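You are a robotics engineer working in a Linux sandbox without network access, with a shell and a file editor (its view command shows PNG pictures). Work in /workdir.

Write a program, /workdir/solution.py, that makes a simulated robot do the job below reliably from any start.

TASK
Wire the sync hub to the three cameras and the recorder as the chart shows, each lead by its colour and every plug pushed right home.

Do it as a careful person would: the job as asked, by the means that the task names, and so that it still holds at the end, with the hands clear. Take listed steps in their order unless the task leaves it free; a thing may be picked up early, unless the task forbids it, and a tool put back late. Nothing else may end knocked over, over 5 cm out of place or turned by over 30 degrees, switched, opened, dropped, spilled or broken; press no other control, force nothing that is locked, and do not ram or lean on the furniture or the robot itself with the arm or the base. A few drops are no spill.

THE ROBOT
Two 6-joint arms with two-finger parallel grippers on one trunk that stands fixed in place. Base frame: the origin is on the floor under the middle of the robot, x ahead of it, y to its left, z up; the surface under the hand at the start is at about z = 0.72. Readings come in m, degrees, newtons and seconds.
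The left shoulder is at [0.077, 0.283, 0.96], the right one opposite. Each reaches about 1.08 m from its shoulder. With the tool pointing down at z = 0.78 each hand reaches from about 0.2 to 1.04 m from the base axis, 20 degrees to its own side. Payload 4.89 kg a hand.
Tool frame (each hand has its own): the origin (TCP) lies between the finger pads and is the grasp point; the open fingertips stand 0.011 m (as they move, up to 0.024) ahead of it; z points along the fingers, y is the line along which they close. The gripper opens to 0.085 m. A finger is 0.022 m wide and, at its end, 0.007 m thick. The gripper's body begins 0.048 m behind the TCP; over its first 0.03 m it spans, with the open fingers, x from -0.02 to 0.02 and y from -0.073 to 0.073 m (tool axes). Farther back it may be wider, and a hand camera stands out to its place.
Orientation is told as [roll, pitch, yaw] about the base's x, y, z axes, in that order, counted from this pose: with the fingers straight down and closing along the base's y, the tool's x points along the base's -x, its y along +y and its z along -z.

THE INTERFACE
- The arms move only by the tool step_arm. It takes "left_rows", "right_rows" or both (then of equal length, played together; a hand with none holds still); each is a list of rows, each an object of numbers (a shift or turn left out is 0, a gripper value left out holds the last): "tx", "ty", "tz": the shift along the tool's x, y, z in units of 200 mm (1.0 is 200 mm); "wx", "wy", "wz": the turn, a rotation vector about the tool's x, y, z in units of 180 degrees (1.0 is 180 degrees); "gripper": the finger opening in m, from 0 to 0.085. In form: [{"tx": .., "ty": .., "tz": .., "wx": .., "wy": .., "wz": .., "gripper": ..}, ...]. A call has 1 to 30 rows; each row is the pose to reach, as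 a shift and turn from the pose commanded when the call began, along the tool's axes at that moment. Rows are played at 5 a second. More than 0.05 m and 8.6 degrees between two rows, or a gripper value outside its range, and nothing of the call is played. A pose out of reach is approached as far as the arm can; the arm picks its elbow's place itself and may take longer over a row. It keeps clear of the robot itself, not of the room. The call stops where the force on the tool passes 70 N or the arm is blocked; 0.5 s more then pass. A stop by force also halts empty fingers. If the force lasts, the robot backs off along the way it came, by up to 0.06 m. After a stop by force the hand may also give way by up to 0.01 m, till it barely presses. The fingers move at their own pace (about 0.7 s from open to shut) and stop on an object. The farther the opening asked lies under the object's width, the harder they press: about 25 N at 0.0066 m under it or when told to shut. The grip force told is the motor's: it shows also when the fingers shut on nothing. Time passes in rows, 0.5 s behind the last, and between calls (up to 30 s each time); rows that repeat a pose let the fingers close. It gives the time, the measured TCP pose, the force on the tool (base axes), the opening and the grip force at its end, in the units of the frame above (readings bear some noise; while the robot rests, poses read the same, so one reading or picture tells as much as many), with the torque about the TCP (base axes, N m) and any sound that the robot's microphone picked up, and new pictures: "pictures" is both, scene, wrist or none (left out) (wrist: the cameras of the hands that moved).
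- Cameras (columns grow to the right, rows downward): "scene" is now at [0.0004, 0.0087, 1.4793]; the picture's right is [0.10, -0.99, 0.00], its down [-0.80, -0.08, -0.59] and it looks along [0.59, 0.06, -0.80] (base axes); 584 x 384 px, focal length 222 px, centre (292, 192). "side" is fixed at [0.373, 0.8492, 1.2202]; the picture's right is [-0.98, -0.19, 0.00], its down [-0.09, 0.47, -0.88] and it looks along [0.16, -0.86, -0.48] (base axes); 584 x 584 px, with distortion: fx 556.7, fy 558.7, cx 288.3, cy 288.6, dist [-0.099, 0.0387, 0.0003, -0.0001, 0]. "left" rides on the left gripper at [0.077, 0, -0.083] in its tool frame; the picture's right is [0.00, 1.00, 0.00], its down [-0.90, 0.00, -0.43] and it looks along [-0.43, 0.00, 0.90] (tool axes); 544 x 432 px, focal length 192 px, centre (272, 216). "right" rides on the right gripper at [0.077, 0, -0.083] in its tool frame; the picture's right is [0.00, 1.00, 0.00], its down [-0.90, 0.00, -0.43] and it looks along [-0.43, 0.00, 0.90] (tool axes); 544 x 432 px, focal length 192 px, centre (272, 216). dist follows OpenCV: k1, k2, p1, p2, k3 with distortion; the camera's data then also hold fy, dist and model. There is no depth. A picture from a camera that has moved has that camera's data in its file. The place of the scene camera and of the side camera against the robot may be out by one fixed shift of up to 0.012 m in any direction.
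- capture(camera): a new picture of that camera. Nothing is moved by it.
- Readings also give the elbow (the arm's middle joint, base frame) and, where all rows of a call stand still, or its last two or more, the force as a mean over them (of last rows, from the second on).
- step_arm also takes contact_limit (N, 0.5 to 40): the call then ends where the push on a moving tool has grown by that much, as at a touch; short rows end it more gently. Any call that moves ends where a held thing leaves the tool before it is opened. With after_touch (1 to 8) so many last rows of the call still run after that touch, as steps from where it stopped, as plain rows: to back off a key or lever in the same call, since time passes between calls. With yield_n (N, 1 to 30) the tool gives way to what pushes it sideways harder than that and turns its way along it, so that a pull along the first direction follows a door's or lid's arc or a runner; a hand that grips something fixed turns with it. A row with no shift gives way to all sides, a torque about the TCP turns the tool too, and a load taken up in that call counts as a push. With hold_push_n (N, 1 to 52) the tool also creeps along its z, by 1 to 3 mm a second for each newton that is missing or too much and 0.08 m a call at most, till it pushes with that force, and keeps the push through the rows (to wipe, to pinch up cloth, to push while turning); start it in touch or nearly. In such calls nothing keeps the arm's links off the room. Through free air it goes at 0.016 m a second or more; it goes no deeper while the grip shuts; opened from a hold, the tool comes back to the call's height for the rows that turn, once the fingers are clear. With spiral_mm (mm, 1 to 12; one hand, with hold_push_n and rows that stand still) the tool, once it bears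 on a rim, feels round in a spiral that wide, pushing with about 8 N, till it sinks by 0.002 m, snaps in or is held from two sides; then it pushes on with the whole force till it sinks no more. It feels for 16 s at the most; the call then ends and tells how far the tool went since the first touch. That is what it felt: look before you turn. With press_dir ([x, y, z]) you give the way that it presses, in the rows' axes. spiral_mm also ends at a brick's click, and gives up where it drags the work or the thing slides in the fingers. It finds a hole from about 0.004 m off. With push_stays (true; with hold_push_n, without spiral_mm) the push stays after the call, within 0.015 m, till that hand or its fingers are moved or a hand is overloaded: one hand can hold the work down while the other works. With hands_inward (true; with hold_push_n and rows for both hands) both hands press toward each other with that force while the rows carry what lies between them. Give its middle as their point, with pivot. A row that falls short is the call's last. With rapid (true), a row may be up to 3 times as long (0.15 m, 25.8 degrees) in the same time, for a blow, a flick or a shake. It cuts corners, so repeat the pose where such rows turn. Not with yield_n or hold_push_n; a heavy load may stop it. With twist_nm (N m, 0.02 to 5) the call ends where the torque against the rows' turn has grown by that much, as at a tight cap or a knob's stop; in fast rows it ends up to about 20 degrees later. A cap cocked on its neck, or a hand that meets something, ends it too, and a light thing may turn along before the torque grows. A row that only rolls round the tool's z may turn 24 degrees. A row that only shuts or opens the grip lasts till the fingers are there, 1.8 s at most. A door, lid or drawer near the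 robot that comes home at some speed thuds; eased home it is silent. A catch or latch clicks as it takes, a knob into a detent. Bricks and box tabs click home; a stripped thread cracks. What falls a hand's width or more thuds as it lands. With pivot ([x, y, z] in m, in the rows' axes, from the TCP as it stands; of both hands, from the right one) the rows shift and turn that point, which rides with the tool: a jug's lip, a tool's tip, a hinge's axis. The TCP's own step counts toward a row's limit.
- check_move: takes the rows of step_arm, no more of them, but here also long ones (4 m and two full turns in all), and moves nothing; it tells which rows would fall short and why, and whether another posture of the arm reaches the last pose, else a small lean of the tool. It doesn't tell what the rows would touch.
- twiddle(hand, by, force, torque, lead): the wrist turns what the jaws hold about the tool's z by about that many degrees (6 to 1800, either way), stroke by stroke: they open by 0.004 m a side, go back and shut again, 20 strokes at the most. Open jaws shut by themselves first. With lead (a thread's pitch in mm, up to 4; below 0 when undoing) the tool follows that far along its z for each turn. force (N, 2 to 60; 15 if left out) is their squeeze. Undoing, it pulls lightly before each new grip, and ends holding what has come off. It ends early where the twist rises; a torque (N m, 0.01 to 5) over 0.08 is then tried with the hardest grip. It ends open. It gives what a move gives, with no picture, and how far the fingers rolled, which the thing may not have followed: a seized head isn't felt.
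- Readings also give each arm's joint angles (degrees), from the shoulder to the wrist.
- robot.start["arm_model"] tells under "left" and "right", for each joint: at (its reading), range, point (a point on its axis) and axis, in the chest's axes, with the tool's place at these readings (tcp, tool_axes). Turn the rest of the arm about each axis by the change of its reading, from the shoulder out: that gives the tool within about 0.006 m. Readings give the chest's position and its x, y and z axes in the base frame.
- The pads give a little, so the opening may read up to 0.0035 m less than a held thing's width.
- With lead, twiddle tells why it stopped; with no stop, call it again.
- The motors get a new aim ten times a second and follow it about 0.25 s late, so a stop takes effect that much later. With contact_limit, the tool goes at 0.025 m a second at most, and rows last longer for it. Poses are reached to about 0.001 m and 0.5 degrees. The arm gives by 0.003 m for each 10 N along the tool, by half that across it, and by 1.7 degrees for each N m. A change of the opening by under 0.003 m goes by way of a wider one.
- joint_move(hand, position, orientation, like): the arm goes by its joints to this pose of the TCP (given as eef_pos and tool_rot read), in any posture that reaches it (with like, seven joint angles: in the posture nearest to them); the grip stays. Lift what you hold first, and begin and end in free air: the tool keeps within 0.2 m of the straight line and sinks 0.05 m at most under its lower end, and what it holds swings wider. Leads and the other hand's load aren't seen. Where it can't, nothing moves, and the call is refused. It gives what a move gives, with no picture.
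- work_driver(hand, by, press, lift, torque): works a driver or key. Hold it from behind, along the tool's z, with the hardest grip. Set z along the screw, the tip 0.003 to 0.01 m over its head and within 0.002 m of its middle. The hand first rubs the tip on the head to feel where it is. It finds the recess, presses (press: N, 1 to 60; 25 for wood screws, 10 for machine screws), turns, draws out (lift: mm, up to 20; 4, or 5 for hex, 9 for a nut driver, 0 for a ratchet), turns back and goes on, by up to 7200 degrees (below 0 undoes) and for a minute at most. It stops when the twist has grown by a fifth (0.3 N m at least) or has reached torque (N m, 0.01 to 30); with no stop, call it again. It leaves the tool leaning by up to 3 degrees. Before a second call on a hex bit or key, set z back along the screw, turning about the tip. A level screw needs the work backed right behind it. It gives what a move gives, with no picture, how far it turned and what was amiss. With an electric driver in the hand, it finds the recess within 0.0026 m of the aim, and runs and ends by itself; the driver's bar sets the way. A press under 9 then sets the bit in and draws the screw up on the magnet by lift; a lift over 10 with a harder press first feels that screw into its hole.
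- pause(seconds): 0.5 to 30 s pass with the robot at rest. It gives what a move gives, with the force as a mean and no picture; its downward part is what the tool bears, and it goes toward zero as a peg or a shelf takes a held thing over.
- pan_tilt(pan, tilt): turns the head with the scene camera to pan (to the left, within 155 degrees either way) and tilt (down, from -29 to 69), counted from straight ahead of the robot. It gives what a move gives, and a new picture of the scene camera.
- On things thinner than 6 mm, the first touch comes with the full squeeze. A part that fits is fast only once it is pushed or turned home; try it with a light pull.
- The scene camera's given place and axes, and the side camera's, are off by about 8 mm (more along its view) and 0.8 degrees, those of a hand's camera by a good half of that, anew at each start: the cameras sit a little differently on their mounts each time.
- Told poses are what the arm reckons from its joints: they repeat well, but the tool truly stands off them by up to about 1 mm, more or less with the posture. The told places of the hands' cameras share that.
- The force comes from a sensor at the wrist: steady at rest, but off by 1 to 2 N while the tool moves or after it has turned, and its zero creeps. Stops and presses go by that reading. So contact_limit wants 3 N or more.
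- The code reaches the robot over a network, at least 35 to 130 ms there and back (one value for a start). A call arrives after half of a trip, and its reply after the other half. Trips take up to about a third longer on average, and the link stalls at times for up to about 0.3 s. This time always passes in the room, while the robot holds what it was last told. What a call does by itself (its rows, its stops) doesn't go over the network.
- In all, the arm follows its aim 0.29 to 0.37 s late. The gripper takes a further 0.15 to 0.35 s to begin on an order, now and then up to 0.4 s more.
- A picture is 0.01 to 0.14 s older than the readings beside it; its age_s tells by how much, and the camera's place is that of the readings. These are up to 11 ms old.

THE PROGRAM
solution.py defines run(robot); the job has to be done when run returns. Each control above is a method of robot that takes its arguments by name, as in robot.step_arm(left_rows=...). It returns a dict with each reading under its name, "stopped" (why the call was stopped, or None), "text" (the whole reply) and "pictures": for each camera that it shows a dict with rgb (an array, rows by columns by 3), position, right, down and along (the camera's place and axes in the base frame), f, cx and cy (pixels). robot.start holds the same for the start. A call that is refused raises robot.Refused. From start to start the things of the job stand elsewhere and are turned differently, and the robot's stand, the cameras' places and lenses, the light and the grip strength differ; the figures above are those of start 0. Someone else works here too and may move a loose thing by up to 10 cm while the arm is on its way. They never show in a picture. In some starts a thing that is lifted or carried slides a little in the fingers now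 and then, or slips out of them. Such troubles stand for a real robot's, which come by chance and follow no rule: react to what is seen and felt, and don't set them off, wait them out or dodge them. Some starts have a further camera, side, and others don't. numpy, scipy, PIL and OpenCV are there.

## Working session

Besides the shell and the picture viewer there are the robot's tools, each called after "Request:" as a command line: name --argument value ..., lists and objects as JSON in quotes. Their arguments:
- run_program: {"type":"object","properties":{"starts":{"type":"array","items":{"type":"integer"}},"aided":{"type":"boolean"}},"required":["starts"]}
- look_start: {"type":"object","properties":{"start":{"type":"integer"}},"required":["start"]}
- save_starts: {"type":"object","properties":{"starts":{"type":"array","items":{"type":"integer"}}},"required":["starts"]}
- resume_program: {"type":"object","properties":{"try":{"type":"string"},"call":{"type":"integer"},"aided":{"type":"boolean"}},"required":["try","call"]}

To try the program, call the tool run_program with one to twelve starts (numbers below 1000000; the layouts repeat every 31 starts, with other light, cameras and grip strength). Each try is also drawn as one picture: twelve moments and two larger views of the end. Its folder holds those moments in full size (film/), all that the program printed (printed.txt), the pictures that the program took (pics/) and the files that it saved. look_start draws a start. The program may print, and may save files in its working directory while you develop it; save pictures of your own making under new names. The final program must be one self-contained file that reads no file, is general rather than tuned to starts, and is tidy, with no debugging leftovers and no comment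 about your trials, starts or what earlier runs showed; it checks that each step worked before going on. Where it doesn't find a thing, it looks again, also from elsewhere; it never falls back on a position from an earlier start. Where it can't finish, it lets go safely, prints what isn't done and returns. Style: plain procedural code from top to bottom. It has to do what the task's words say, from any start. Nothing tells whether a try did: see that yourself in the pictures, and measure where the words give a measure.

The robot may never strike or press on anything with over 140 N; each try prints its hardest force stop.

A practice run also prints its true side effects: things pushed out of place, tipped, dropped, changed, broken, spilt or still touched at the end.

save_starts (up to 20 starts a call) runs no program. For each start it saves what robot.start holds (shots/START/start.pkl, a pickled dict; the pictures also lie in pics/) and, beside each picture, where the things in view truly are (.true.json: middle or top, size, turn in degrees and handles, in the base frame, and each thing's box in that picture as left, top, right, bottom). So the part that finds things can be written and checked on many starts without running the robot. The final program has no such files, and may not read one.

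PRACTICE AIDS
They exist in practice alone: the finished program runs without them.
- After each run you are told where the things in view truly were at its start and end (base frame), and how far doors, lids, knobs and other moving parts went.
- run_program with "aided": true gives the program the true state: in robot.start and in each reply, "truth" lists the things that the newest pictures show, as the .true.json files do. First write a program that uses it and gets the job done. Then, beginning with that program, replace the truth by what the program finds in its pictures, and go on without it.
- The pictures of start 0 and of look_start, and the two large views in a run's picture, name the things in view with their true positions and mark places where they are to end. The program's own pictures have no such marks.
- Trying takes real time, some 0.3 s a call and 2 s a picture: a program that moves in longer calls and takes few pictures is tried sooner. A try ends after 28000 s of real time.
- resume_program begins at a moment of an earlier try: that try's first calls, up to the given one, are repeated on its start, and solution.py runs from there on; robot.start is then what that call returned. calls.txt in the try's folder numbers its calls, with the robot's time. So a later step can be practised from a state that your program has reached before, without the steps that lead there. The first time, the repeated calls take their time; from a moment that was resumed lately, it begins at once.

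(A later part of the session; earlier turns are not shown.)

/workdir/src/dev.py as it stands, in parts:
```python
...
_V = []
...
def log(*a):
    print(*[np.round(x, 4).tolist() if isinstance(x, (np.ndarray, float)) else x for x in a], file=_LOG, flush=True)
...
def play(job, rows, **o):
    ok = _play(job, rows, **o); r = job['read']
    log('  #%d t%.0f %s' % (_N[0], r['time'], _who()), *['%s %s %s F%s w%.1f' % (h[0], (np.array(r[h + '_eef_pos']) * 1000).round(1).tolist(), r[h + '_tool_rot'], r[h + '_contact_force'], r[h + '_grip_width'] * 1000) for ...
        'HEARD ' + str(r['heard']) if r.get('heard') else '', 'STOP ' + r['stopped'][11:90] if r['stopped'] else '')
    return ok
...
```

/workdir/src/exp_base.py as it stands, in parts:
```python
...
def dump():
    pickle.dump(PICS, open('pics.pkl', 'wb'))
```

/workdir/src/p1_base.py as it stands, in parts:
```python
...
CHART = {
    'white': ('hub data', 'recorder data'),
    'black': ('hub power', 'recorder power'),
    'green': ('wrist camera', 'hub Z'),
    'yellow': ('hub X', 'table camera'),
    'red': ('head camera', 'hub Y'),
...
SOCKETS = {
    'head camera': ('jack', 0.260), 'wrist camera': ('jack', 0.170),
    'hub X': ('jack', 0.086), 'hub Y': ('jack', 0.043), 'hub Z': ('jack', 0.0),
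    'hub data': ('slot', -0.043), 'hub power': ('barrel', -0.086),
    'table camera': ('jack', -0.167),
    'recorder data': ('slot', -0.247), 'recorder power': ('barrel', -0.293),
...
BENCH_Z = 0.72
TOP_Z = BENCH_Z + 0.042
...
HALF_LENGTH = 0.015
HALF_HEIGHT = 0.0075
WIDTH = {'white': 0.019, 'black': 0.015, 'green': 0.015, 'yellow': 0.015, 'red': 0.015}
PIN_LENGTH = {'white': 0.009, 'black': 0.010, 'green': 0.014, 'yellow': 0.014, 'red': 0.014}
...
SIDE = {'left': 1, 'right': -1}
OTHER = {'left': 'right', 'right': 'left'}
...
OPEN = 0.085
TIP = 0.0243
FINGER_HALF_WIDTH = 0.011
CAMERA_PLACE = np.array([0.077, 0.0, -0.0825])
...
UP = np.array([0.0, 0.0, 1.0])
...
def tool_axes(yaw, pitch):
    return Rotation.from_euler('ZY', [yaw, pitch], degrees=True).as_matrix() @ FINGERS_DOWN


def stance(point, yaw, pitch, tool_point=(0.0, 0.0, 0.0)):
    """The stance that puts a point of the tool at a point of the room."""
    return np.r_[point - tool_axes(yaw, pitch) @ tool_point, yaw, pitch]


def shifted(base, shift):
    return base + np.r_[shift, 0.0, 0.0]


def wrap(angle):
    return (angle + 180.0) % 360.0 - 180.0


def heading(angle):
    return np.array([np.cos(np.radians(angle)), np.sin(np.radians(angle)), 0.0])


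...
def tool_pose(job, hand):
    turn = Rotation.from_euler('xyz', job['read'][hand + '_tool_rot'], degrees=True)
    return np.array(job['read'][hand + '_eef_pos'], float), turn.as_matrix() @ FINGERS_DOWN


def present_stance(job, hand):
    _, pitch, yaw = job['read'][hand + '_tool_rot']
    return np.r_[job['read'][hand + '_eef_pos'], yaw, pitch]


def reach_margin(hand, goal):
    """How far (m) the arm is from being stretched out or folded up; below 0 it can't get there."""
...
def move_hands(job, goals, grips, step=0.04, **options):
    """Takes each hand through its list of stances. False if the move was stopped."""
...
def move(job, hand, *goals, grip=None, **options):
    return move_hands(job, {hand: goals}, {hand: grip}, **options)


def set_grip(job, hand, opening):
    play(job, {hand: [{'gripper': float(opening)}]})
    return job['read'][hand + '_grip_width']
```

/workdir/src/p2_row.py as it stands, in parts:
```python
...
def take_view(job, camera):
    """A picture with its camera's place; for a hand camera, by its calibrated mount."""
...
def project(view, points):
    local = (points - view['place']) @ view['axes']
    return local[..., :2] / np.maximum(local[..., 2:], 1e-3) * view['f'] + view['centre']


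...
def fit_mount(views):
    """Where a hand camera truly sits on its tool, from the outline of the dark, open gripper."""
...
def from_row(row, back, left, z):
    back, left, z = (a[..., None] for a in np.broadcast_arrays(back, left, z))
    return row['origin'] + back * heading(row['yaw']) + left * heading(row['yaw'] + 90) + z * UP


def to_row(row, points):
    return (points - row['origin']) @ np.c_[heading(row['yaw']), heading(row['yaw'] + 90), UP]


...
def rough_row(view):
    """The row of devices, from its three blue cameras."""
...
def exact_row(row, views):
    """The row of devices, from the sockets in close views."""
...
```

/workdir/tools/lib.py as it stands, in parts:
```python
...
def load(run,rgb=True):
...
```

```bash
cd /workdir && cat tools/t_row.py | head -30; python3 - <<'E'
import pickle,numpy as np
P=pickle.load(open('/workdir/runs/006_start0/pics.pkl','rb'))
print(type(P),len(P)); p=P[1]; print({k:(v if not hasattr(v,'shape') and k!='truth' else '..') for k,v in (p.items() if isinstance(p,dict) else enumerate(p))}.keys())
for i,p in enumerate(P): print(i,p.get('cam',p.get('camera')),np.round(p['position'],2),np.round(p['along'],2))
E
```

```text
import pickle,time
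exec(open('src/p1_base.py').read()+open('src/p2_row.py').read())
np.set_printoptions(precision=2,suppress=True,linewidth=170)
X,SEG,P0,R0=pickle.load(open('v/joint.pkl','rb'))
class Rb:
    def capture(s,camera): return {'pictures':{camera:s.p}}
def tv(job,p): job['robot'].p=p;job['read']=p['read'];return take_view(job,p['cam'])
for s in (0,1,3,5,7,14,16,17,18,20,27,30):
    A=pickle.load(open(f'runs/006_start{s}/pics.pkl','rb'));job={'robot':Rb(),'mounts':{}};o=[];t=time.time()
    row=rough_row(tv(job,A[0]));vs=[]
    for h in SIDE:
        P=[p for p in A if p['cam']==h];m=fit_mount([tv(job,p) for p in P[:2]]);job['mounts'][h]=m;x=X[s,h]
        q=np.array([0,0,0.05]);o.append(1000*((q-m['place'])@m['axes']-(q-P0-R0@x[:3])@R0@Rotation.from_rotvec(x[3:6]).as_matrix()))
        vs+=[tv(job,p) for p in P[2:4]]
    r=exact_row(row,vs)
    print(s,*o,r and ((r['origin'][:2]*1000+[8,25])%50-25,round(r['yaw'],2)),round(time.time()-t,1))
<class 'list'> 17
dict_keys(['position', 'right', 'down', 'along', 'f', 'cx', 'cy', 'age_s', 'rgb', 'cam', 'tag', 'read', 'truth'])
0 scene [0.   0.01 1.48] [ 0.59  0.06 -0.8 ]
1 left [0.49 0.29 1.08] [ 0.43  0.   -0.9 ]
2 right [ 0.5  -0.15  1.08] [ 0.43  0.   -0.9 ]
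3 left [0.43 0.16 0.87] [ 0.27  0.   -0.96]
4 left [0.63 0.33 0.89] [ 0.51  0.   -0.86]
5 left [0.63 0.2  0.89] [ 0.62 -0.16 -0.76]
6 left [0.59 0.17 0.85] [ 0.86 -0.14 -0.49]
7 left [0.63 0.35 0.92] [ 0.3  -0.5  -0.81]
8 left [0.59 0.21 0.92] [ 0.47  0.34 -0.82]
9 left [0.53 0.17 0.95] [ 0.78 -0.27 -0.57]
10 right [ 0.43 -0.03  0.87] [ 0.26  0.   -0.96]
11 right [ 0.63 -0.19  0.89] [ 0.51  0.01 -0.86]
12 right [ 0.63 -0.06  0.89] [ 0.62  0.17 -0.76]
13 right [ 0.59 -0.03  0.85] [ 0.86  0.16 -0.49]
14 right [ 0.63 -0.21  0.92] [ 0.29  0.51 -0.81]
15 right [ 0.59 -0.07  0.92] [ 0.48 -0.33 -0.81]
16 right [ 0.53 -0.03  0.95] [ 0.77  0.29 -0.57]
```

```bash
cd /workdir && cat > tools/conv6.py <<'E'
import pickle,time
exec(open('src/p1_base.py').read()+open('src/p2_row.py').read())
class Rb:
    def capture(s,camera): return {'pictures':{camera:s.p}}
def tv(job,p):
    job['robot'].p=p;job['read']=p['read'];v=take_view(job,p['cam']);v['truth']=p['truth'];v['read']=p['read'];return v
for s in (0,1,3,5,7,14,16,17,18,20,27,30):
    A=pickle.load(open(f'runs/006_start{s}/pics.pkl','rb'));job={'robot':Rb(),'mounts':{}}
    row=rough_row(tv(job,A[0]));vs=[]
    for h in SIDE:
        P=[p for p in A if p['cam']==h];job['mounts'][h]=fit_mount([tv(job,p) for p in P[:2]])
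        vs+=[tv(job,p) for p in P[2:4]]
    r=exact_row(row,vs)
    V=[dict(tv(job,p),row=r) for p in A]
    pickle.dump(V,open(f'v/cal{s}.pkl','wb'))
E
python3 tools/conv6.py; cat > /tmp/o.py <<'E'
import pickle
exec(open('src/p1_base.py').read()+open('src/p2_row.py').read())
ims=[]
for s in (0,1,3,7,14,16,17,18,27,30):
    V=pickle.load(open(f'v/cal{s}.pkl','rb'));r=V[0]['row']
    b=np.arange(0.0,-0.33,-0.001);l=np.arange(0.42,-0.42,-0.001)
    g=from_row(r,b[:,None],l,0.723)
    I=[cv2.remap(v['rgb'],project(v,g).astype(np.float32),None,cv2.INTER_CUBIC) for v in V[1:3]]
    im=np.where((l>0)[None,:,None],I[0],I[1])[:,:,::-1].copy();cv2.putText(im,str(s),(5,20),0,0.6,(0,255,255),2);ims.append(im)
cv2.imwrite('v/a.png',np.vstack([np.hstack(ims[i:i+2]) for i in range(0,10,2)]))
E
python3 /tmp/o.py
```

```text
(no output)
```

View /workdir/v/a.png

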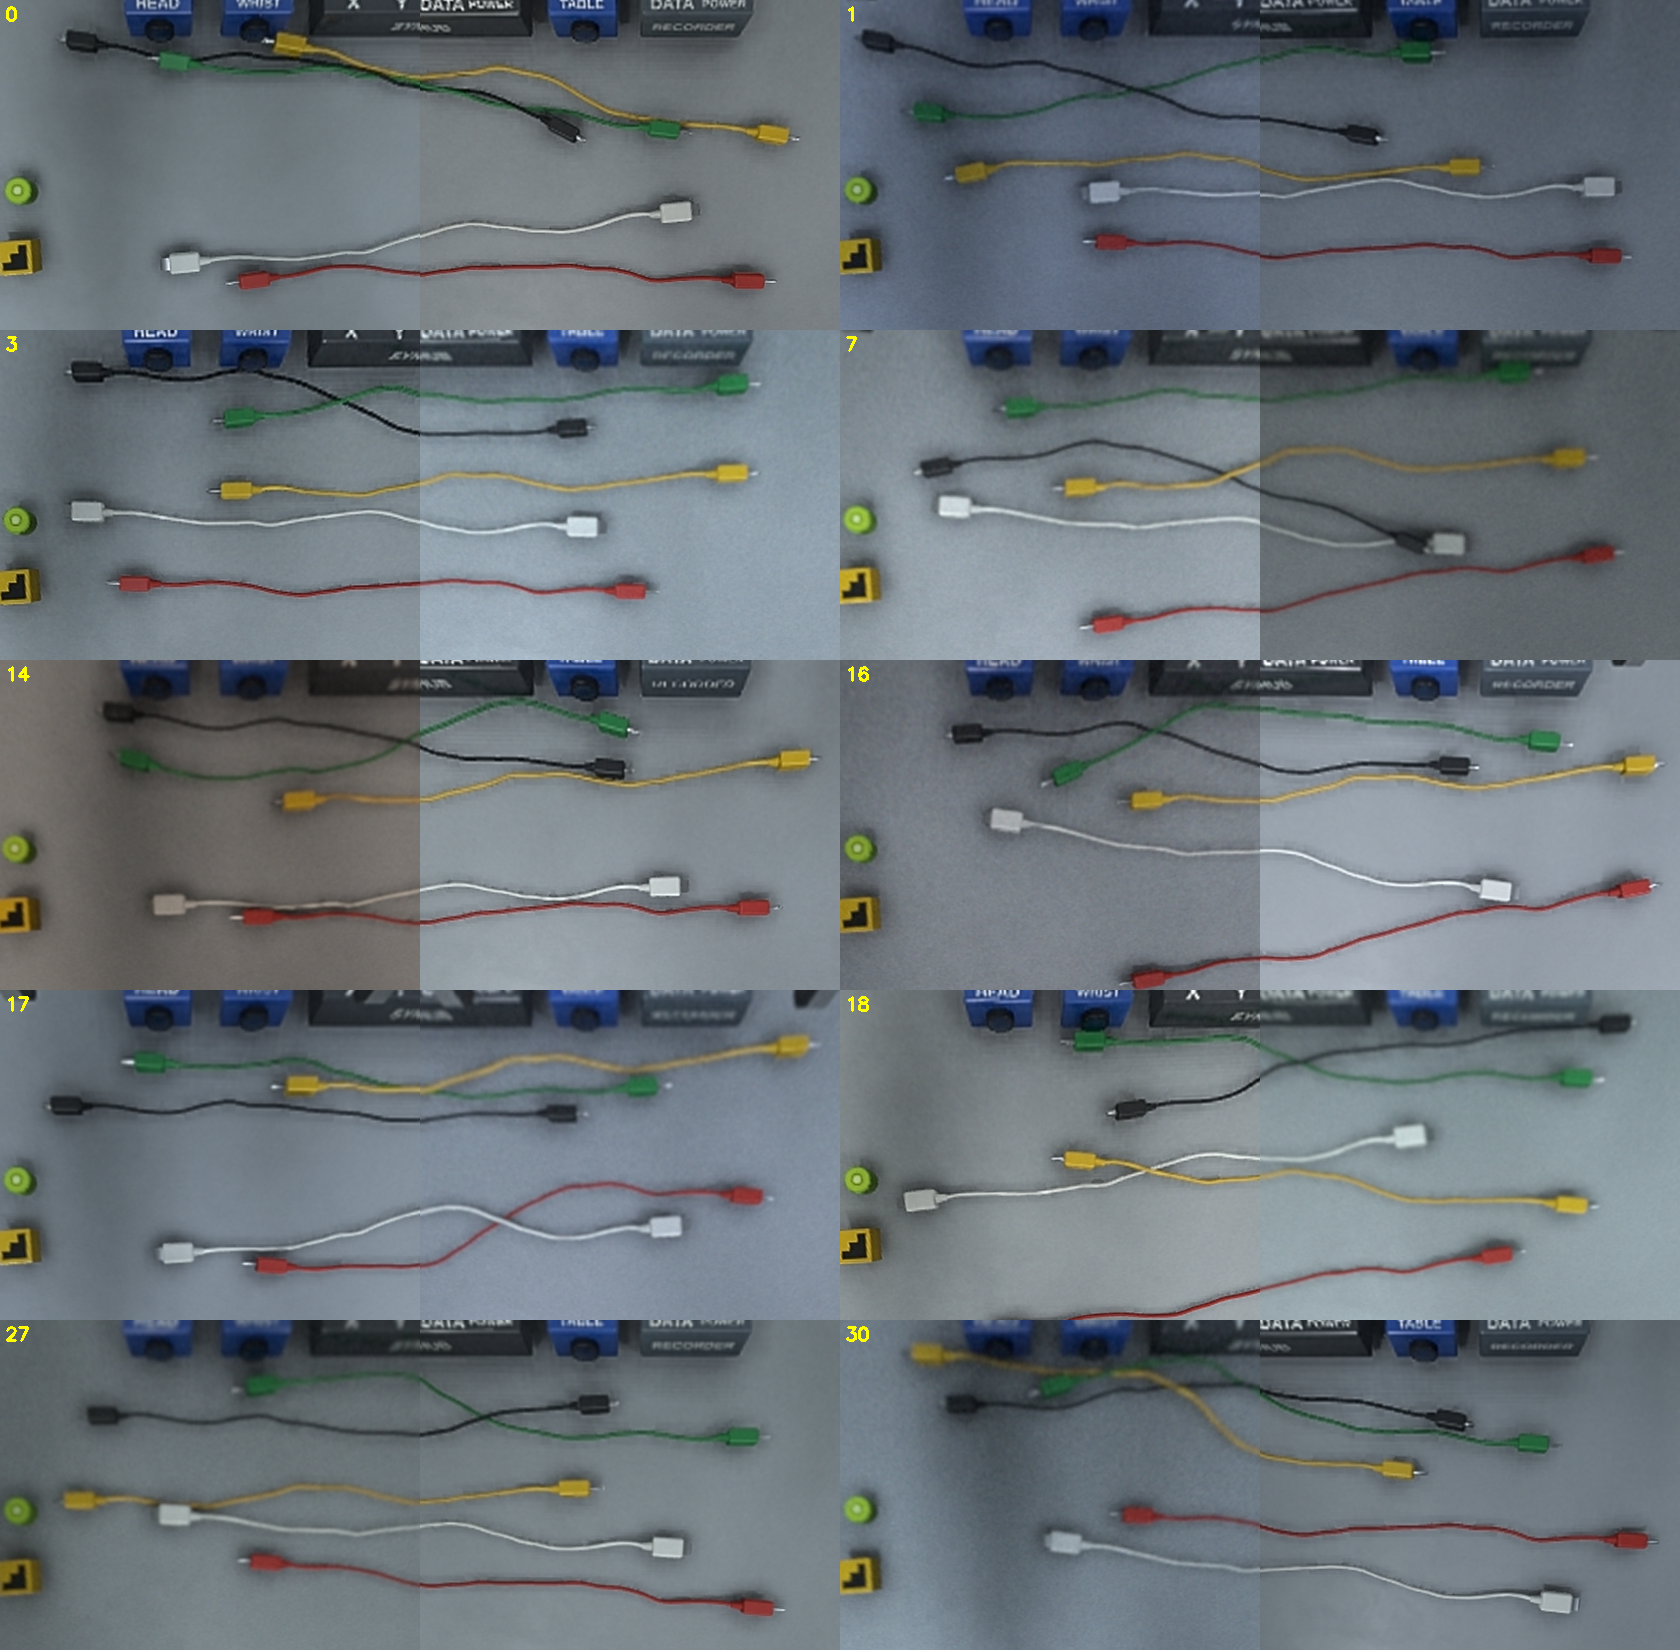

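```bash
cd /workdir && python3 - <<'E'
import json,glob,numpy as np
for s in range(31):
    S=set()
    for f in glob.glob(f'/workdir/shots/{s}/pics/*.true.json'):
        j=json.load(open(f)); j=j if isinstance(j,list) else j.get('things',j)
        for t in j:
            if 'plug' in t['name'] and (t['tilt']!=90 or t['foot_top_z']!=[0.72,0.735]): S.add((t['name'],tuple(t['centre']),t['tilt'],tuple(t['foot_top_z'])))
            if s==3 and 'lead' in t['name'] and 'scene' in f: print(t)
    if S: print(s,S)
E
cat > /tmp/o.py <<'E'
import pickle
exec(open('src/p1_base.py').read()+open('src/p2_row.py').read())
ims=[]
for s,i,u,w in ((3,3,-0.07,0.08),(1,3,-0.09,0.13),(17,3,-0.1,0.02),(17,10,-0.23,-0.08),(18,3,-0.18,0.11),(7,10,-0.2,-0.15),(0,3,-0.07,0.1),(0,10,-0.1,-0.07),(30,3,-0.06,0.1)):
    V=pickle.load(open(f'v/cal{s}.pkl','rb'));r=V[0]['row']
    b=u+np.arange(0.05,-0.05,-0.0004)[:250];l=w+np.arange(0.1,-0.1,-0.0004)[:500]
    g=from_row(r,b[:,None],l,0.723);v=V[i]
    im=cv2.remap(v['rgb'],project(v,g).astype(np.float32),None,cv2.INTER_CUBIC)[:,:,::-1].copy();cv2.putText(im,str(s),(5,20),0,0.6,(0,255,255),2);ims.append(im)
cv2.imwrite('v/a.png',np.vstack([np.hstack(ims[i:i+3]) for i in range(0,9,3)]))
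E
python3 /tmp/o.py
```

```text
0 {('black plug', (0.587, -0.094, 0.728), 89, (0.72, 0.736)), ('green plug', (0.652, 0.298, 0.73), 92, (0.72, 0.741))}
{'name': 'red sync lead', 'centre': [0.51, 0.037, 0.723], 'corners': [[0.514, 0.261, 0.727], [0.514, 0.261, 0.727], [0.506, -0.187, 0.727], [0.506, -0.187, 0.727]], 'top_z': 0.727, 'box': [198, 227, 348, 234]}
{'name': 'white sync lead', 'centre': [0.576, 0.083, 0.723], 'corners': [[0.584, 0.308, 0.727], [0.57, -0.14, 0.727], [0.57, -0.14, 0.727], [0.584, 0.308, 0.727]], 'top_z': 0.727, 'box': [188, 209, 330, 215]}
{'name': 'yellow sync lead', 'centre': [0.613, -0.062, 0.723], 'corners': [[0.606, 0.161, 0.727], [0.606, 0.161, 0.727], [0.621, -0.286, 0.727], [0.621, -0.286, 0.727]], 'top_z': 0.727, 'box': [235, 198, 373, 206]}
{'name': 'black sync lead', 'centre': [0.695, 0.089, 0.723], 'corners': [[0.722, 0.308, 0.727], [0.665, -0.13, 0.727], [0.665, -0.13, 0.727], [0.722, 0.308, 0.727]], 'top_z': 0.727, 'box': [196, 177, 324, 192]}
{'name': 'green sync lead', 'centre': [0.699, -0.064, 0.724], 'corners': [[0.68, 0.159, 0.727], [0.68, 0.159, 0.727], [0.707, -0.287, 0.727], [0.707, -0.287, 0.727]], 'top_z': 0.727, 'box': [238, 179, 368, 188]}
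4 {('green plug', (0.648, -0.316, 0.728), 89, (0.72, 0.736))}
6 {('white plug', (0.587, -0.128, 0.728), 89, (0.72, 0.735)), ('yellow plug', (0.563, 0.242, 0.728), 89, (0.72, 0.736))}
7 {('black plug', (0.654, -0.453, 0.736), 96, (0.725, 0.747))}
8 {('yellow plug', (0.657, -0.082, 0.731), 86, (0.719, 0.742))}
10 {('green plug', (0.627, -0.184, 0.728), 89, (0.72, 0.736))}
11 {('yellow plug', (0.61, -0.171, 0.728), 89, (0.72, 0.736))}
18 {('yellow plug', (0.596, 0.184, 0.728), 89, (0.72, 0.736))}
22 {('black plug', (0.662, -0.177, 0.728), 89, (0.72, 0.735))}
23 {('white plug', (0.667, -0.397, 0.728), 89, (0.72, 0.736))}
30 {('green plug', (0.696, 0.307, 0.728), 89, (0.72, 0.736))}
```

View /workdir/v/a.png

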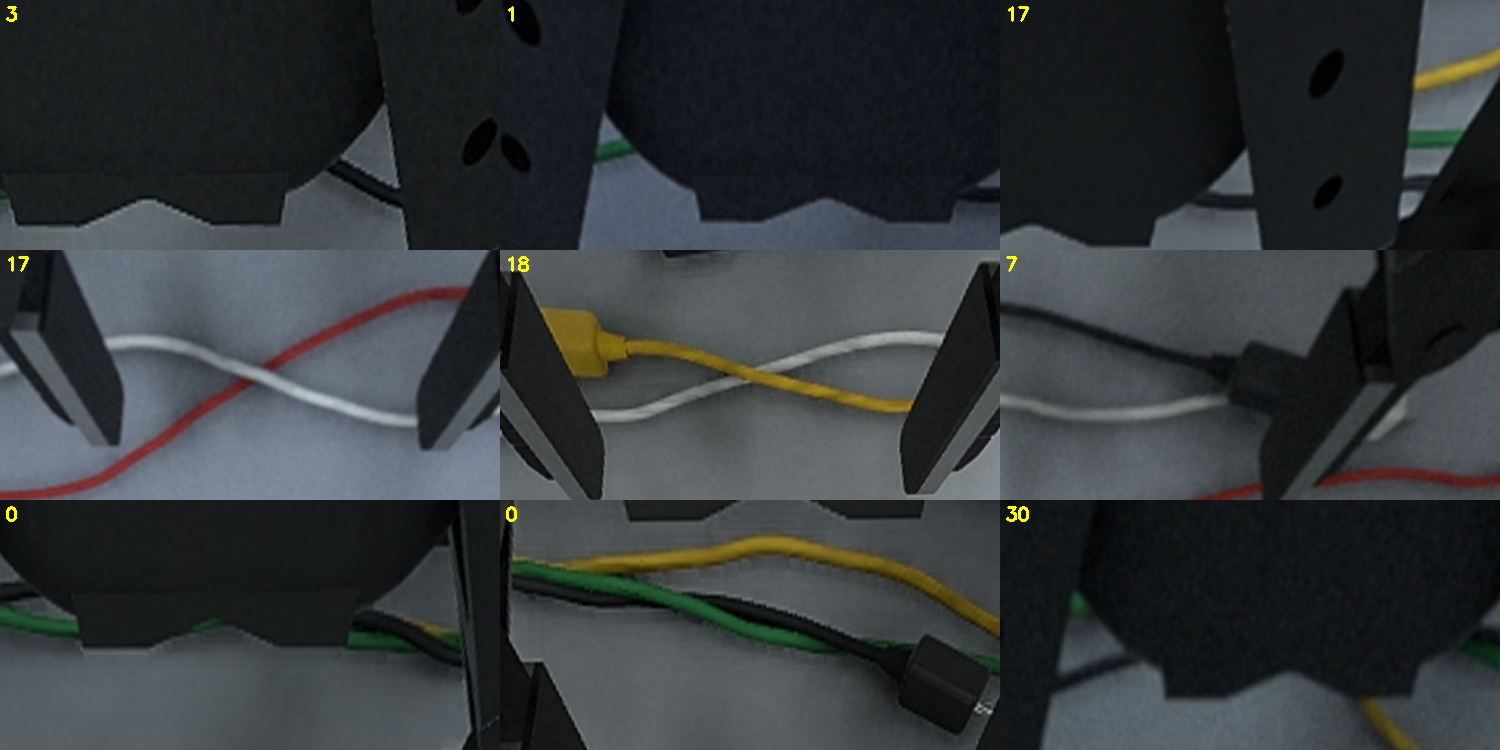

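```bash
cd /workdir
cat > build.sh <<'E'
#!/bin/bash
cd /workdir
case $1 in
truth) cat src/p1_base.py src/p2_row.py src/p3_truth.py src/p4_job.py $2 src/dev.py > solution.py;;
dev) cat src/p1_base.py src/p2_row.py src/p3_plugs.py src/p4_job.py $2 src/dev.py > solution.py;;
final) cat src/p1_base.py src/p2_row.py src/p3_plugs.py src/p4_job.py | grep -v '#dev$' > solution.py;;
esac
python3 -m py_compile solution.py && wc -l solution.py
E
chmod +x build.sh
cat > src/p3_truth.py <<'E'
def true_plugs(views, colour):
    out = []
    for v in views:
        for t in v['truth']:
            if t['name'] == colour + ' plug' and t['tilt'] > 45 and t['centre'][2] < 0.75:
                d = heading(t['yaw'] + 90)
                c = np.array(t['centre']) - d * (PIN_LENGTH[colour] - 0.010) / 2
                c[2] = BENCH_Z + HALF_HEIGHT
                if all(np.linalg.norm(c - o['centre']) > 0.01 for o in out):
                    out.append(dict(colour=colour, centre=c, angle=wrap(t['yaw'] + 90)))
    return out

def survey(job, colour):
    move_hands(job, {h: [camera_stance(job, -0.24, 0.2 * SIDE[h], 1.1, 0, 10)] for h in SIDE}, dict.fromkeys(SIDE, OPEN))
    return true_plugs([take_view(job, h) for h in SIDE], colour)

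def spot_plug(job, hand, plug):
    found = [p for p in true_plugs([take_view(job, hand)], plug['colour']) if np.linalg.norm(p['centre'] - plug['centre']) < 0.04]
    return found[0] if found else None

E
cat >> src/dev.py <<'E'
def peek(job, tag='', camera='side'):
    take_view(job, camera); _V[-1]['tag'] = tag
def held(job, hand, plug):
    v = take_view(job, hand); p, R = tool_pose(job, hand); colour = plug['colour']
    for t in v['truth'] or []:
        if t['name'] == colour + ' plug' and np.linalg.norm(t['centre'] - p) < 0.06:
            q = R.T @ (t['centre'] - p) - plug['hold']
            log('  in hand: pin %.1f y %.1f top %.1f' % (q @ PIN_WAY * 1000 - (PIN_LENGTH[colour] - 0.010) * 500, q[1] * 1000, q @ TOP_WAY * 1000), t['yaw'], t['tilt'])
E
cat > src/p4_job.py <<'E'
# ---------------------------------------------------------------- the job
LEAN = 55.0
PIN_WAY = np.array([np.cos(np.radians(LEAN)), 0.0, np.sin(np.radians(LEAN))])
TOP_WAY = np.array([np.sin(np.radians(LEAN)), 0.0, -np.cos(np.radians(LEAN))])
HOLD = np.array([-FINGER_HALF_WIDTH, 0.0, TIP]) + 0.004 * TOP_WAY + 0.001 * PIN_WAY
PINCH = np.array([-0.004, 0.0, TIP + 0.004])


def park_stance(job, hand):
    return stance(from_row(job['row'], -0.28, 0.55 * SIDE[hand], 1.05), job['row']['yaw'], 0)


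def camera_stance(job, back, left, z, yaw, pitch):
    return stance(from_row(job['row'], back, left, z), job['row']['yaw'] + yaw, pitch, CAMERA_PLACE)


def socket_place(job, socket):
    return from_row(job['row'], 0.0, SOCKETS[socket][1], TOP_Z)


def find_devices(job):
    move_hands(job, {'left': [np.array([0.42, 0.6, 1.05, 0, 0])], 'right': [np.array([0.35, -0.75, 1.05, 0, 0])]}, {})
    job['row'] = rough_row(take_view(job, 'scene'))
    move_hands(job, {h: [stance(from_row(job['row'], -0.17, 0.2 * SIDE[h], 1.0), job['row']['yaw'], 0)] for h in SIDE}, dict.fromkeys(SIDE, OPEN))
    first = [take_view(job, h) for h in SIDE]
    move_hands(job, {h: [camera_stance(job, -0.30, 0.2 * SIDE[h], 0.89, 0, 10)] for h in SIDE}, {})
    for h, v in zip(SIDE, first):
        job['mounts'][h] = fit_mount([v, take_view(job, h)])
    views = []
    for lefts in ((0.26, -0.08), (0.10, -0.24)):
        move_hands(job, {h: [camera_stance(job, -0.10, l, 0.89, 0, -15)] for h, l in zip(SIDE, lefts)}, {})
        views += [take_view(job, h) for h in SIDE]
    job['row'] = exact_row(job['row'], views)
    log('row', job['row'])  #dev


def grasp_stance(plug):
    return stance(plug['centre'], wrap(plug['angle'] + 180), LEAN, HOLD)


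def cramped(job, plug):
    """Whether the devices are in the way of the leaning hand."""
    goal = grasp_stance(plug)
    outline = np.array([[0, side * y, z] for side in (1, -1) for y, z in ((0.028, 0.024), (0.06, -0.04), (0.05, -0.2))])
    back, left, _ = to_row(job['row'], goal[:3] + outline @ tool_axes(*goal[3:]).T).T
    return np.any((back > [-0.047, -0.037, 0.0] * 2) & (left > -0.34) & (left < 0.31))


def insertion_yaws(socket, wide):
    outward = -np.sign(SOCKETS[socket][1])
    if wide:
        return [90.0 if socket == 'recorder data' else -90.0]
    if 'hub' in socket or 'data' in socket:
        return [0.0]
    return [30 * outward, 0.0, -20 * outward]


def choose(job, plugs, sockets):
    options = []
    for plug, socket, hand in itertools.product(plugs, sockets, SIDE):
        for rank, yaw in enumerate(insertion_yaws(socket, plug['colour'] == 'white')):
            margin = min(reach_margin(hand, grasp_stance(plug)),
                         reach_margin(hand, stance(socket_place(job, socket) + 0.1 * UP, job['row']['yaw'] + yaw, LEAN - 90, HOLD)))
            failures = sum(np.linalg.norm(place - plug['centre']) < 0.015 for place in job['failed'])
            cost = 100 * max(0.02 - margin, 0) - min(margin, 0.15) + 0.1 * rank + 0.3 * ('hub' in socket) + cramped(job, plug) + 0.8 * failures
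            options.append((cost, plug, socket, hand, yaw))
    return min(options, key=lambda option: option[0])[1:]


def pinch_out(job, hand, plug):
    row = job['row']
    yaw = (plug['angle'] - row['yaw']) % 180 - 90 + row['yaw']
    goal = stance(plug['centre'], yaw, -30, PINCH)
    over = shifted(goal, -0.03 * tool_axes(yaw, -30)[:, 2])
    move(job, hand, shifted(over, 0.03 * UP), over, grip=0.04)
    move(job, hand, goal, step=0.005, contact_limit=5)
    width = set_grip(job, hand, 0.02)
    log('  pinch', width)  #dev
    back, left, z = to_row(row, plug['centre'])
    target = stance(from_row(row, min(back - 0.03, -0.115), left, z + 0.002), row['yaw'], -30, PINCH)
    if width > 0.025:
        move(job, hand, shifted(goal, 0.004 * UP - 0.01 * heading(yaw)), shifted(goal, 0.02 * UP - 0.02 * heading(yaw)), shifted(target, 0.02 * UP), target, step=0.012)
    set_grip(job, hand, 0.04)
    move(job, hand, shifted(present_stance(job, hand), 0.08 * UP - 0.03 * heading(yaw)))


def grasp(job, hand, plug):
    goal = grasp_stance(plug)
    move(job, hand, shifted(goal, 0.035 * UP), grip=0.045)
    plug = spot_plug(job, hand, plug)
    if plug is None:
        return None
    goal = grasp_stance(plug)
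    move(job, hand, shifted(goal, 0.02 * UP), grip=WIDTH[plug['colour']] + 0.01)
    move(job, hand, goal, step=0.006, contact_limit=6)
    place, axes = tool_pose(job, hand)
    hold = axes.T @ (plug['centre'] - place) * [1, 0, 1]
    if np.linalg.norm(hold - HOLD) < 0.005 and 0.012 < set_grip(job, hand, 0) < 0.022:
        return dict(plug, hold=hold, wide=job['read'][hand + '_grip_width'] > 0.017)
    set_grip(job, hand, 0.03)
    move(job, hand, shifted(goal, 0.1 * UP))
    job['failed'].append(plug['centre'])
    return None


def lay_out(job, hand, plug, socket, yaw):
    row = job['row']
    side = -1 if socket == CHART[plug['colour']][0] else 1
    left = SOCKETS[socket][1]
    start = present_stance(job, hand)
    top = stance(from_row(row, -0.39, left + side * 0.14, 1.13), row['yaw'] + 90 * side, LEAN - 90, plug['hold'])
    first = shifted(start, 0.06 * UP + 0.02 * heading(start[3]))
    middle = np.r_[(first[:2] + top[:2]) / 2, 1.1, start[3], 0]
    move(job, hand, first, middle, step=0.03)
    peek(job, 'lifting')  #dev
    move(job, hand, top, step=0.03)
    peek(job, 'hanging')  #dev
    move(job, hand, shifted(top, -0.06 * UP), stance(from_row(row, -0.1, left, 0.88), row['yaw'] + yaw, LEAN - 90, plug['hold']), step=0.025)


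def raise_loop(job, hand, plug, socket, yaw):
    row = job['row']
    left = SOCKETS[socket][1]
    start = present_stance(job, hand)
    move(job, hand, shifted(start, 0.06 * UP + 0.03 * heading(start[3])),
         stance(from_row(row, -0.2, left, 0.95), row['yaw'], LEAN - 90, plug['hold']),
         stance(from_row(row, -0.03, left, 0.97), row['yaw'], LEAN - 90, plug['hold']), step=0.03)
    peek(job, 'high')  #dev
    move(job, hand, stance(from_row(row, 0.0, left, 0.84), row['yaw'], LEAN - 90, plug['hold']),
         stance(from_row(row, 0.0, left, 0.83), row['yaw'] + yaw, LEAN - 90, plug['hold']), step=0.03)


def insert(job, hand, plug, socket, yaw):
    goal = stance(socket_place(job, socket) + (HALF_LENGTH + PIN_LENGTH[plug['colour']]) * UP, job['row']['yaw'] + yaw, LEAN - 90, plug['hold'])
    move(job, hand, shifted(goal, 0.03 * UP), shifted(goal, 0.008 * UP), step=0.02)
    held(job, hand, plug); peek(job, 'over')  #dev
    if job['read'][hand + '_grip_width'] > 0.01:
        job['heard'] = ''
        move(job, hand, shifted(goal, 0.004 * UP), shifted(goal, -0.008 * UP), step=0.003, contact_limit=4)
        play(job, {hand: [{'tx': 0.0}] * 3}, hold_push_n=20, spiral_mm=5, press_dir=PIN_WAY.tolist())
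        p, R = tool_pose(job, hand)
        log('  RESULT', plug['colour'], socket, job['heard'], 1000 * (p + R @ plug['hold'] - socket_place(job, socket)))
        if 'snap' in job['heard']:
            job['plugged'][socket] = plug['colour']
    set_grip(job, hand, 0.028)
    s = present_stance(job, hand)
    back = -heading(s[3])
    move(job, hand, shifted(s, 0.03 * back + 0.02 * UP), shifted(s, 0.08 * back - 0.06 * heading(job['row']['yaw']) + 0.08 * UP), step=0.02)


def work_on(job, colour):
    plugs = survey(job, colour)
    peek(job, 'survey')  #dev
    sockets = [socket for socket in CHART[colour] if socket not in job['plugged']]
    log(colour, [(to_row(job['row'], p['centre'])[:2].round(3).tolist(), round(p['angle'])) for p in plugs])  #dev
    if not plugs:
        return False
    plug, socket, hand, yaw = choose(job, plugs, sockets)
    log('->', socket, hand, yaw, to_row(job['row'], plug['centre']))  #dev
    look = stance(plug['centre'] + 0.18 * UP, grasp_stance(plug)[3], 25, CAMERA_PLACE)
    move_hands(job, {hand: [shifted(look, 0.1 * UP), look], OTHER[hand]: [park_stance(job, OTHER[hand])]}, {})
    plug = spot_plug(job, hand, plug)
    if plug is None:
        return True
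    if cramped(job, plug) or any(np.linalg.norm(place - plug['centre']) < 0.015 for place in job['failed']):
        job['failed'].append(plug['centre'])
        pinch_out(job, hand, plug)
        return True
    plug = grasp(job, hand, plug)
    if plug is None:
        return True
    held(job, hand, plug)  #dev
    if colour == 'white' and not plug['wide']:
        yaw = 0.0
    (lay_out if len(sockets) == 2 else raise_loop)(job, hand, plug, socket, yaw)
    insert(job, hand, plug, socket, yaw)
    return True


def run(robot):
    job = {'robot': robot, 'read': robot.start, 'heard': '', 'mounts': {}, 'plugged': {}, 'failed': []}
    find_devices(job)
    for colour in CHART:
        for _ in range(5):
            if all(s in job['plugged'] for s in CHART[colour]) or not work_on(job, colour):
                break
    survey(job, 'red')
    peek(job, 'end')  #dev
    print(len(job['plugged']), 'plugged')
E
./build.sh truth
```

```text
604 solution.py
```

Request:
run_program --starts '[0,28,16,18,21,7]' --aided true

```text
start 0: the program ran to its end; ended at 418 s after 270 calls; force stops 0; side effects: none; picture: runs/008_start0/film.png
truly, at the start (base frame, m): red sync lead middle [0.446, -0.028, 0.723]; red plug middle [0.437, 0.22, 0.727], turned 8.0 degrees; red plug middle [0.437, -0.277, 0.727], turned 178.0 degrees; white sync lead middle [0.478, 0.041, 0.723]; white plug middle [0.455, 0.286, 0.727], turned 5.0 degrees; white plug middle [0.505, -0.204, 0.727], turned -174.0 degrees; yellow sync lead middle [0.628, -0.058, 0.723]; yellow plug middle [0.67, 0.185, 0.727], turned -12.0 degrees; yellow plug middle [0.581, -0.301, 0.727], turned 171.0 degrees; black sync lead middle [0.644, 0.143, 0.724]; black plug middle [0.672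, 0.387, 0.727], turned -9.0 degrees; black plug middle [0.587, -0.094, 0.728], turned 153.0 degrees; green sync lead middle [0.626, 0.05, 0.724]; green plug middle [0.652, 0.298, 0.73], turned -9.0 degrees; green plug middle [0.586, -0.195, 0.727], turned 173.0 degrees; round bubble level middle [0.525, 0.447, 0.729], turned 0.0 degrees
truly, at the end (base frame, m): red sync lead middle [0.788, 0.184, 0.832]; red plug middle [0.717, 0.31, 0.775], turned 57.0 degrees; red plug middle [0.717, 0.093, 0.775], turned 179.0 degrees; white sync lead middle [0.781, -0.067, 0.814]; white plug middle [0.717, -0.197, 0.778], turned 179.0 degrees; white plug middle [0.717, 0.007, 0.778], turned 0.0 degrees; yellow sync lead middle [0.679, 0.014, 0.769]; yellow plug middle [0.701, 0.149, 0.772], turned 52.0 degrees; yellow plug middle [0.717, -0.117, 0.776], turned 121.0 degrees; black sync lead middle [0.752, -0.119, 0.801]; black plug middle [0.717, -0.036, 0.777], turned 1.0 degrees; black plug middle [0.716, -0.243, 0.778], turned 118.0 degrees; green sync lead middle [0.456, -0.06, 0.727]; green plug middle [0.485, 0.153, 0.727], turned -150.0 degrees; green plug middle [0.602, -0.226, 0.727], turned -20.0 degrees; round bubble level middle [0.525, 0.447, 0.729], turned 0.0 degrees
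7 plugged

start 28: the program crashed; ended at 15 s after 10 calls; force stops 0; side effects: none; picture: runs/008_start28/film.png
truly, at the start (base frame, m): red sync lead middle [0.506, -0.033, 0.723]; red plug middle [0.463, 0.212, 0.727], turned 10.0 degrees; red plug middle [0.549, -0.278, 0.727], turned -170.0 degrees; white sync lead middle [0.575, 0.13, 0.723]; white plug middle [0.573, 0.377, 0.727], turned 1.0 degrees; white plug middle [0.579, -0.116, 0.727], turned -179.0 degrees; yellow sync lead middle [0.601, 0.015, 0.723]; yellow plug middle [0.586, 0.263, 0.727], turned 3.0 degrees; yellow plug middle [0.617, -0.234, 0.727], turned -177.0 degrees; black sync lead middle [0.661, 0.173, 0.723]; black plug middle [0.679, 0.418, 0.727], turned -7.0 degrees; black plug middle [0.643, -0.073, 0.727], turned 176.0 degrees; green sync lead middle [0.702, 0.041, 0.723]; green plug middle [0.713, 0.289, 0.727], turned -12.0 degrees; green plug middle [0.718, -0.206, 0.727], turned -176.0 degrees; round bubble level middle [0.575, 0.497, 0.729], turned 0.0 degrees
truly, at the end (base frame, m): red sync lead middle [0.506, -0.033, 0.723]; red plug middle [0.463, 0.212, 0.727], turned 10.0 degrees; red plug middle [0.549, -0.278, 0.727], turned -170.0 degrees; white sync lead middle [0.575, 0.13, 0.723]; white plug middle [0.573, 0.377, 0.727], turned 1.0 degrees; white plug middle [0.579, -0.116, 0.727], turned -179.0 degrees; yellow sync lead middle [0.601, 0.015, 0.723]; yellow plug middle [0.586, 0.263, 0.727], turned 3.0 degrees; yellow plug middle [0.617, -0.234, 0.727], turned -177.0 degrees; black sync lead middle [0.661, 0.173, 0.723]; black plug middle [0.679, 0.418, 0.727], turned -7.0 degrees; black plug middle [0.643, -0.073, 0.727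], turned 176.0 degrees; green sync lead middle [0.702, 0.041, 0.723]; green plug middle [0.713, 0.289, 0.727], turned -12.0 degrees; green plug middle [0.718, -0.206, 0.727], turned -176.0 degrees; wiring chart middle [0.93, 0.05, 0.853], turned -89.0 degrees
Traceback (most recent call last):
  File "solution.py", line 592, in run
    _run(_Robot(robot))
    ~~~~^^^^^^^^^^^^^^^
  File "solution.py", line 542, in run
    find_devices(job)
    ~~~~~~~~~~~~^^^^^
  File "solution.py", line 392, in find_devices
    views += [take_view(job, h) for h in SIDE]
              ~~~~~~~~~^^^^^^^^
  File "solution.py", line 578, in take_view
    v = _take_view(job, camera)
  File "solution.py", line 188, in take_view
    view.update(place=place + axes @ mount['place'], axes=axes @ mount['axes'])
                                     ~~~~~^^^^^^^^^
TypeError: 'NoneType' object is not subscriptable

start 16: the program ran to its end; ended at 469 s after 308 calls; force stops 0; side effects: none; picture: runs/008_start16/film.png
truly, at the start (base frame, m): red sync lead middle [0.592, -0.429, 0.723]; red plug middle [0.547, -0.184, 0.727], turned 10.0 degrees; red plug middle [0.637, -0.674, 0.727], turned -170.0 degrees; white sync lead middle [0.669, -0.291, 0.723]; white plug middle [0.704, -0.046, 0.727], turned -8.0 degrees; white plug middle [0.635, -0.535, 0.727], turned 172.0 degrees; yellow sync lead middle [0.741, -0.429, 0.723]; yellow plug middle [0.724, -0.181, 0.727], turned 4.0 degrees; yellow plug middle [0.759, -0.678, 0.727], turned -176.0 degrees; black sync lead middle [0.778, -0.251, 0.723]; black plug middle [0.79, -0.008, 0.727], turned 4.0 degrees; black plug middle [0.758, -0.494, 0.727], turned 176.0 degrees; green sync lead middle [0.801, -0.34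, 0.724]; green plug middle [0.75, -0.104, 0.728], turned 25.0 degrees; green plug middle [0.782, -0.585, 0.727], turned 174.0 degrees; yellow pattern block middle [0.611, 0.097, 0.732], turned -86.0 degrees
truly, at the end (base frame, m): red sync lead middle [0.936, -0.168, 0.836]; red plug middle [0.867, -0.04, 0.775], turned 59.0 degrees; red plug middle [0.867, -0.257, 0.775], turned -179.0 degrees; white sync lead middle [0.849, -0.442, 0.766]; white plug middle [0.867, -0.547, 0.778], turned 179.0 degrees; white plug middle [0.909, -0.422, 0.734], turned 67.0 degrees; yellow sync lead middle [0.826, -0.332, 0.767]; yellow plug middle [0.867, -0.467, 0.775], turned 119.0 degrees; yellow plug middle [0.867, -0.214, 0.777], turned -3.0 degrees; black sync lead middle [0.931, -0.464, 0.831]; black plug middle [0.867, -0.386, 0.777], turned 0.0 degrees; black plug middle [0.866, -0.593, 0.778], turned 121.0 degrees; green sync lead middle [0.758, -0.242, 0.754]; green plug middle [0.867, -0.13, 0.775], turned 59.0 degrees; green plug middle [0.553, -0.359, 0.727], turned 132.0 degrees; round bubble level middle [0.675, 0.097, 0.729], turned 0.0 degrees
8 plugged

start 18: the program ran to its end; ended at 428 s after 277 calls; force stops 0; side effects: none; picture: runs/008_start18/film.png
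truly, at the start (base frame, m): red sync lead middle [0.464, 0.007, 0.723]; red plug middle [0.426, 0.253, 0.727], turned 9.0 degrees; red plug middle [0.503, -0.239, 0.727], turned -171.0 degrees; white sync lead middle [0.587, 0.093, 0.723]; white plug middle [0.556, 0.338, 0.727], turned 7.0 degrees; white plug middle [0.619, -0.151, 0.727], turned -173.0 degrees; yellow sync lead middle [0.573, -0.063, 0.723]; yellow plug middle [0.596, 0.184, 0.728], turned -5.0 degrees; yellow plug middle [0.552, -0.311, 0.727], turned 175.0 degrees; black sync lead middle [0.698, -0.108, 0.724]; black plug middle [0.646, 0.132, 0.727], turned 9.0 degrees; black plug middle [0.731, -0.352, 0.727], turned -177.0 degrees; green sync lead middle [0.695, -0.071, 0.723]; green plug middle [0.713, 0.175, 0.727], turned 1.0 degrees; green plug middle [0.677, -0.317, 0.727], turned 177.0 degrees; round bubble level middle [0.575, 0.397, 0.729], turned 0.0 degrees
truly, at the end (base frame, m): red sync lead middle [0.835, 0.132, 0.836]; red plug middle [0.767, 0.26, 0.775], turned 59.0 degrees; red plug middle [0.767, 0.043, 0.775], turned 178.0 degrees; white sync lead middle [0.823, -0.112, 0.832]; white plug middle [0.767, -0.043, 0.778], turned 0.0 degrees; white plug middle [0.767, -0.247, 0.778], turned -180.0 degrees; yellow sync lead middle [0.838, -0.028, 0.845]; yellow plug middle [0.767, 0.086, 0.778], turned 91.0 degrees; yellow plug middle [0.767, -0.167, 0.775], turned 121.0 degrees; black sync lead middle [0.838, -0.164, 0.829]; black plug middle [0.768, -0.293, 0.778], turned 120.0 degrees; black plug middle [0.766, -0.086, 0.777], turned 1.0 degrees; green sync lead middle [0.704, 0.075, 0.762]; green plug middle [0.767, 0.17, 0.775], turned 59.0 degrees; green plug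 middle [0.518, -0.049, 0.727], turned 155.0 degrees; round bubble level middle [0.575, 0.397, 0.729], turned 0.0 degrees
8 plugged

start 21: the program ran to its end; ended at 470 s after 295 calls; force stops 0; side effects: none; picture: runs/008_start21/film.png
truly, at the start (base frame, m): red sync lead middle [0.468, 0.018, 0.723]; red plug middle [0.454, 0.267, 0.727], turned 3.0 degrees; red plug middle [0.482, -0.23, 0.727], turned -177.0 degrees; white sync lead middle [0.588, 0.049, 0.723]; white plug middle [0.613, 0.294, 0.727], turned -5.0 degrees; white plug middle [0.567, -0.196, 0.727], turned 175.0 degrees; yellow sync lead middle [0.61, -0.048, 0.723]; yellow plug middle [0.617, 0.201, 0.727], turned -1.0 degrees; yellow plug middle [0.611, -0.298, 0.727], turned -179.0 degrees; black sync lead middle [0.65, 0.099, 0.723]; black plug middle [0.679, 0.344, 0.727], turned -7.0 degrees; black plug middle [0.621, -0.146, 0.727], turned 173.0 degrees; green sync lead middle [0.714, 0.102, 0.723]; green plug middle [0.724, 0.352, 0.727], turned -4.0 degrees; green plug middle [0.711, -0.146, 0.727], turned 179.0 degrees; yellow pattern block middle [0.511, 0.397, 0.732], turned -86.0 degrees
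truly, at the end (base frame, m): red sync lead middle [0.836, 0.132, 0.836]; red plug middle [0.767, 0.26, 0.775], turned 59.0 degrees; red plug middle [0.767, 0.043, 0.775], turned -179.0 degrees; white sync lead middle [0.72, -0.101, 0.76]; white plug middle [0.789, 0.025, 0.774], turned 10.0 degrees; white plug middle [0.767, -0.247, 0.778], turned 180.0 degrees; yellow sync lead middle [0.726, -0.033, 0.77]; yellow plug middle [0.767, -0.167, 0.775], turned 120.0 degrees; yellow plug middle [0.767, 0.086, 0.775], turned 0.0 degrees; black sync lead middle [0.832, -0.165, 0.83]; black plug middle [0.766, -0.086, 0.778], turned 3.0 degrees; black plug middle [0.767, -0.293, 0.777], turned 117.0 degrees; green sync lead middle [0.72, 0.054, 0.761]; green plug middle [0.767, 0.17, 0.775], turned 59.0 degrees; green plug middle [0.752, -0.001, 0.775], turned 78.0 degrees; round bubble level middle [0.575, 0.397, 0.729], turned 0.0 degrees
8 plugged

start 7: the program ran to its end; ended at 383 s after 245 calls; force stops 0; side effects: none; picture: runs/008_start7/film.png
truly, at the start (base frame, m): red sync lead middle [0.607, -0.391, 0.723]; red plug middle [0.573, -0.144, 0.727], turned 8.0 degrees; red plug middle [0.642, -0.637, 0.727], turned -172.0 degrees; white sync lead middle [0.67, -0.243, 0.723]; white plug middle [0.688, 0.004, 0.727], turned -4.0 degrees; white plug middle [0.653, -0.488, 0.728], turned 176.0 degrees; yellow sync lead middle [0.729, -0.362, 0.724]; yellow plug middle [0.707, -0.117, 0.727], turned 3.0 degrees; yellow plug middle [0.738, -0.609, 0.727], turned -178.0 degrees; black sync lead middle [0.722, -0.219, 0.723]; black plug middle [0.727, 0.022, 0.727], turned 11.0 degrees; black plug middle [0.654, -0.453, 0.736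], turned 158.0 degrees; green sync lead middle [0.805, -0.307, 0.723]; green plug middle [0.786, -0.058, 0.727], turned 4.0 degrees; green plug middle [0.822, -0.555, 0.727], turned -176.0 degrees; yellow pattern block middle [0.611, 0.097, 0.732], turned -86.0 degrees
truly, at the end (base frame, m): red sync lead middle [0.938, -0.165, 0.831]; red plug middle [0.867, -0.04, 0.775], turned 59.0 degrees; red plug middle [0.867, -0.257, 0.775], turned 179.0 degrees; white sync lead middle [0.927, -0.424, 0.808]; white plug middle [0.867, -0.547, 0.778], turned 179.0 degrees; white plug middle [0.867, -0.343, 0.778], turned 0.0 degrees; yellow sync lead middle [0.94, -0.345, 0.829]; yellow plug middle [0.867, -0.468, 0.778], turned 124.0 degrees; yellow plug middle [0.867, -0.214, 0.775], turned -1.0 degrees; black sync lead middle [0.804, -0.477, 0.765]; black plug middle [0.866, -0.593, 0.778], turned 121.0 degrees; black plug middle [0.609, -0.384, 0.729], turned 43.0 degrees; green sync lead middle [0.939, -0.233, 0.821]; green plug middle [0.867, -0.13, 0.775], turned 59.0 degrees; green plug middle [0.867, -0.3, 0.775], turned 180.0 degrees; round bubble level middle [0.675, 0.097, 0.729], turned 0.0 degrees
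9 plugged
```

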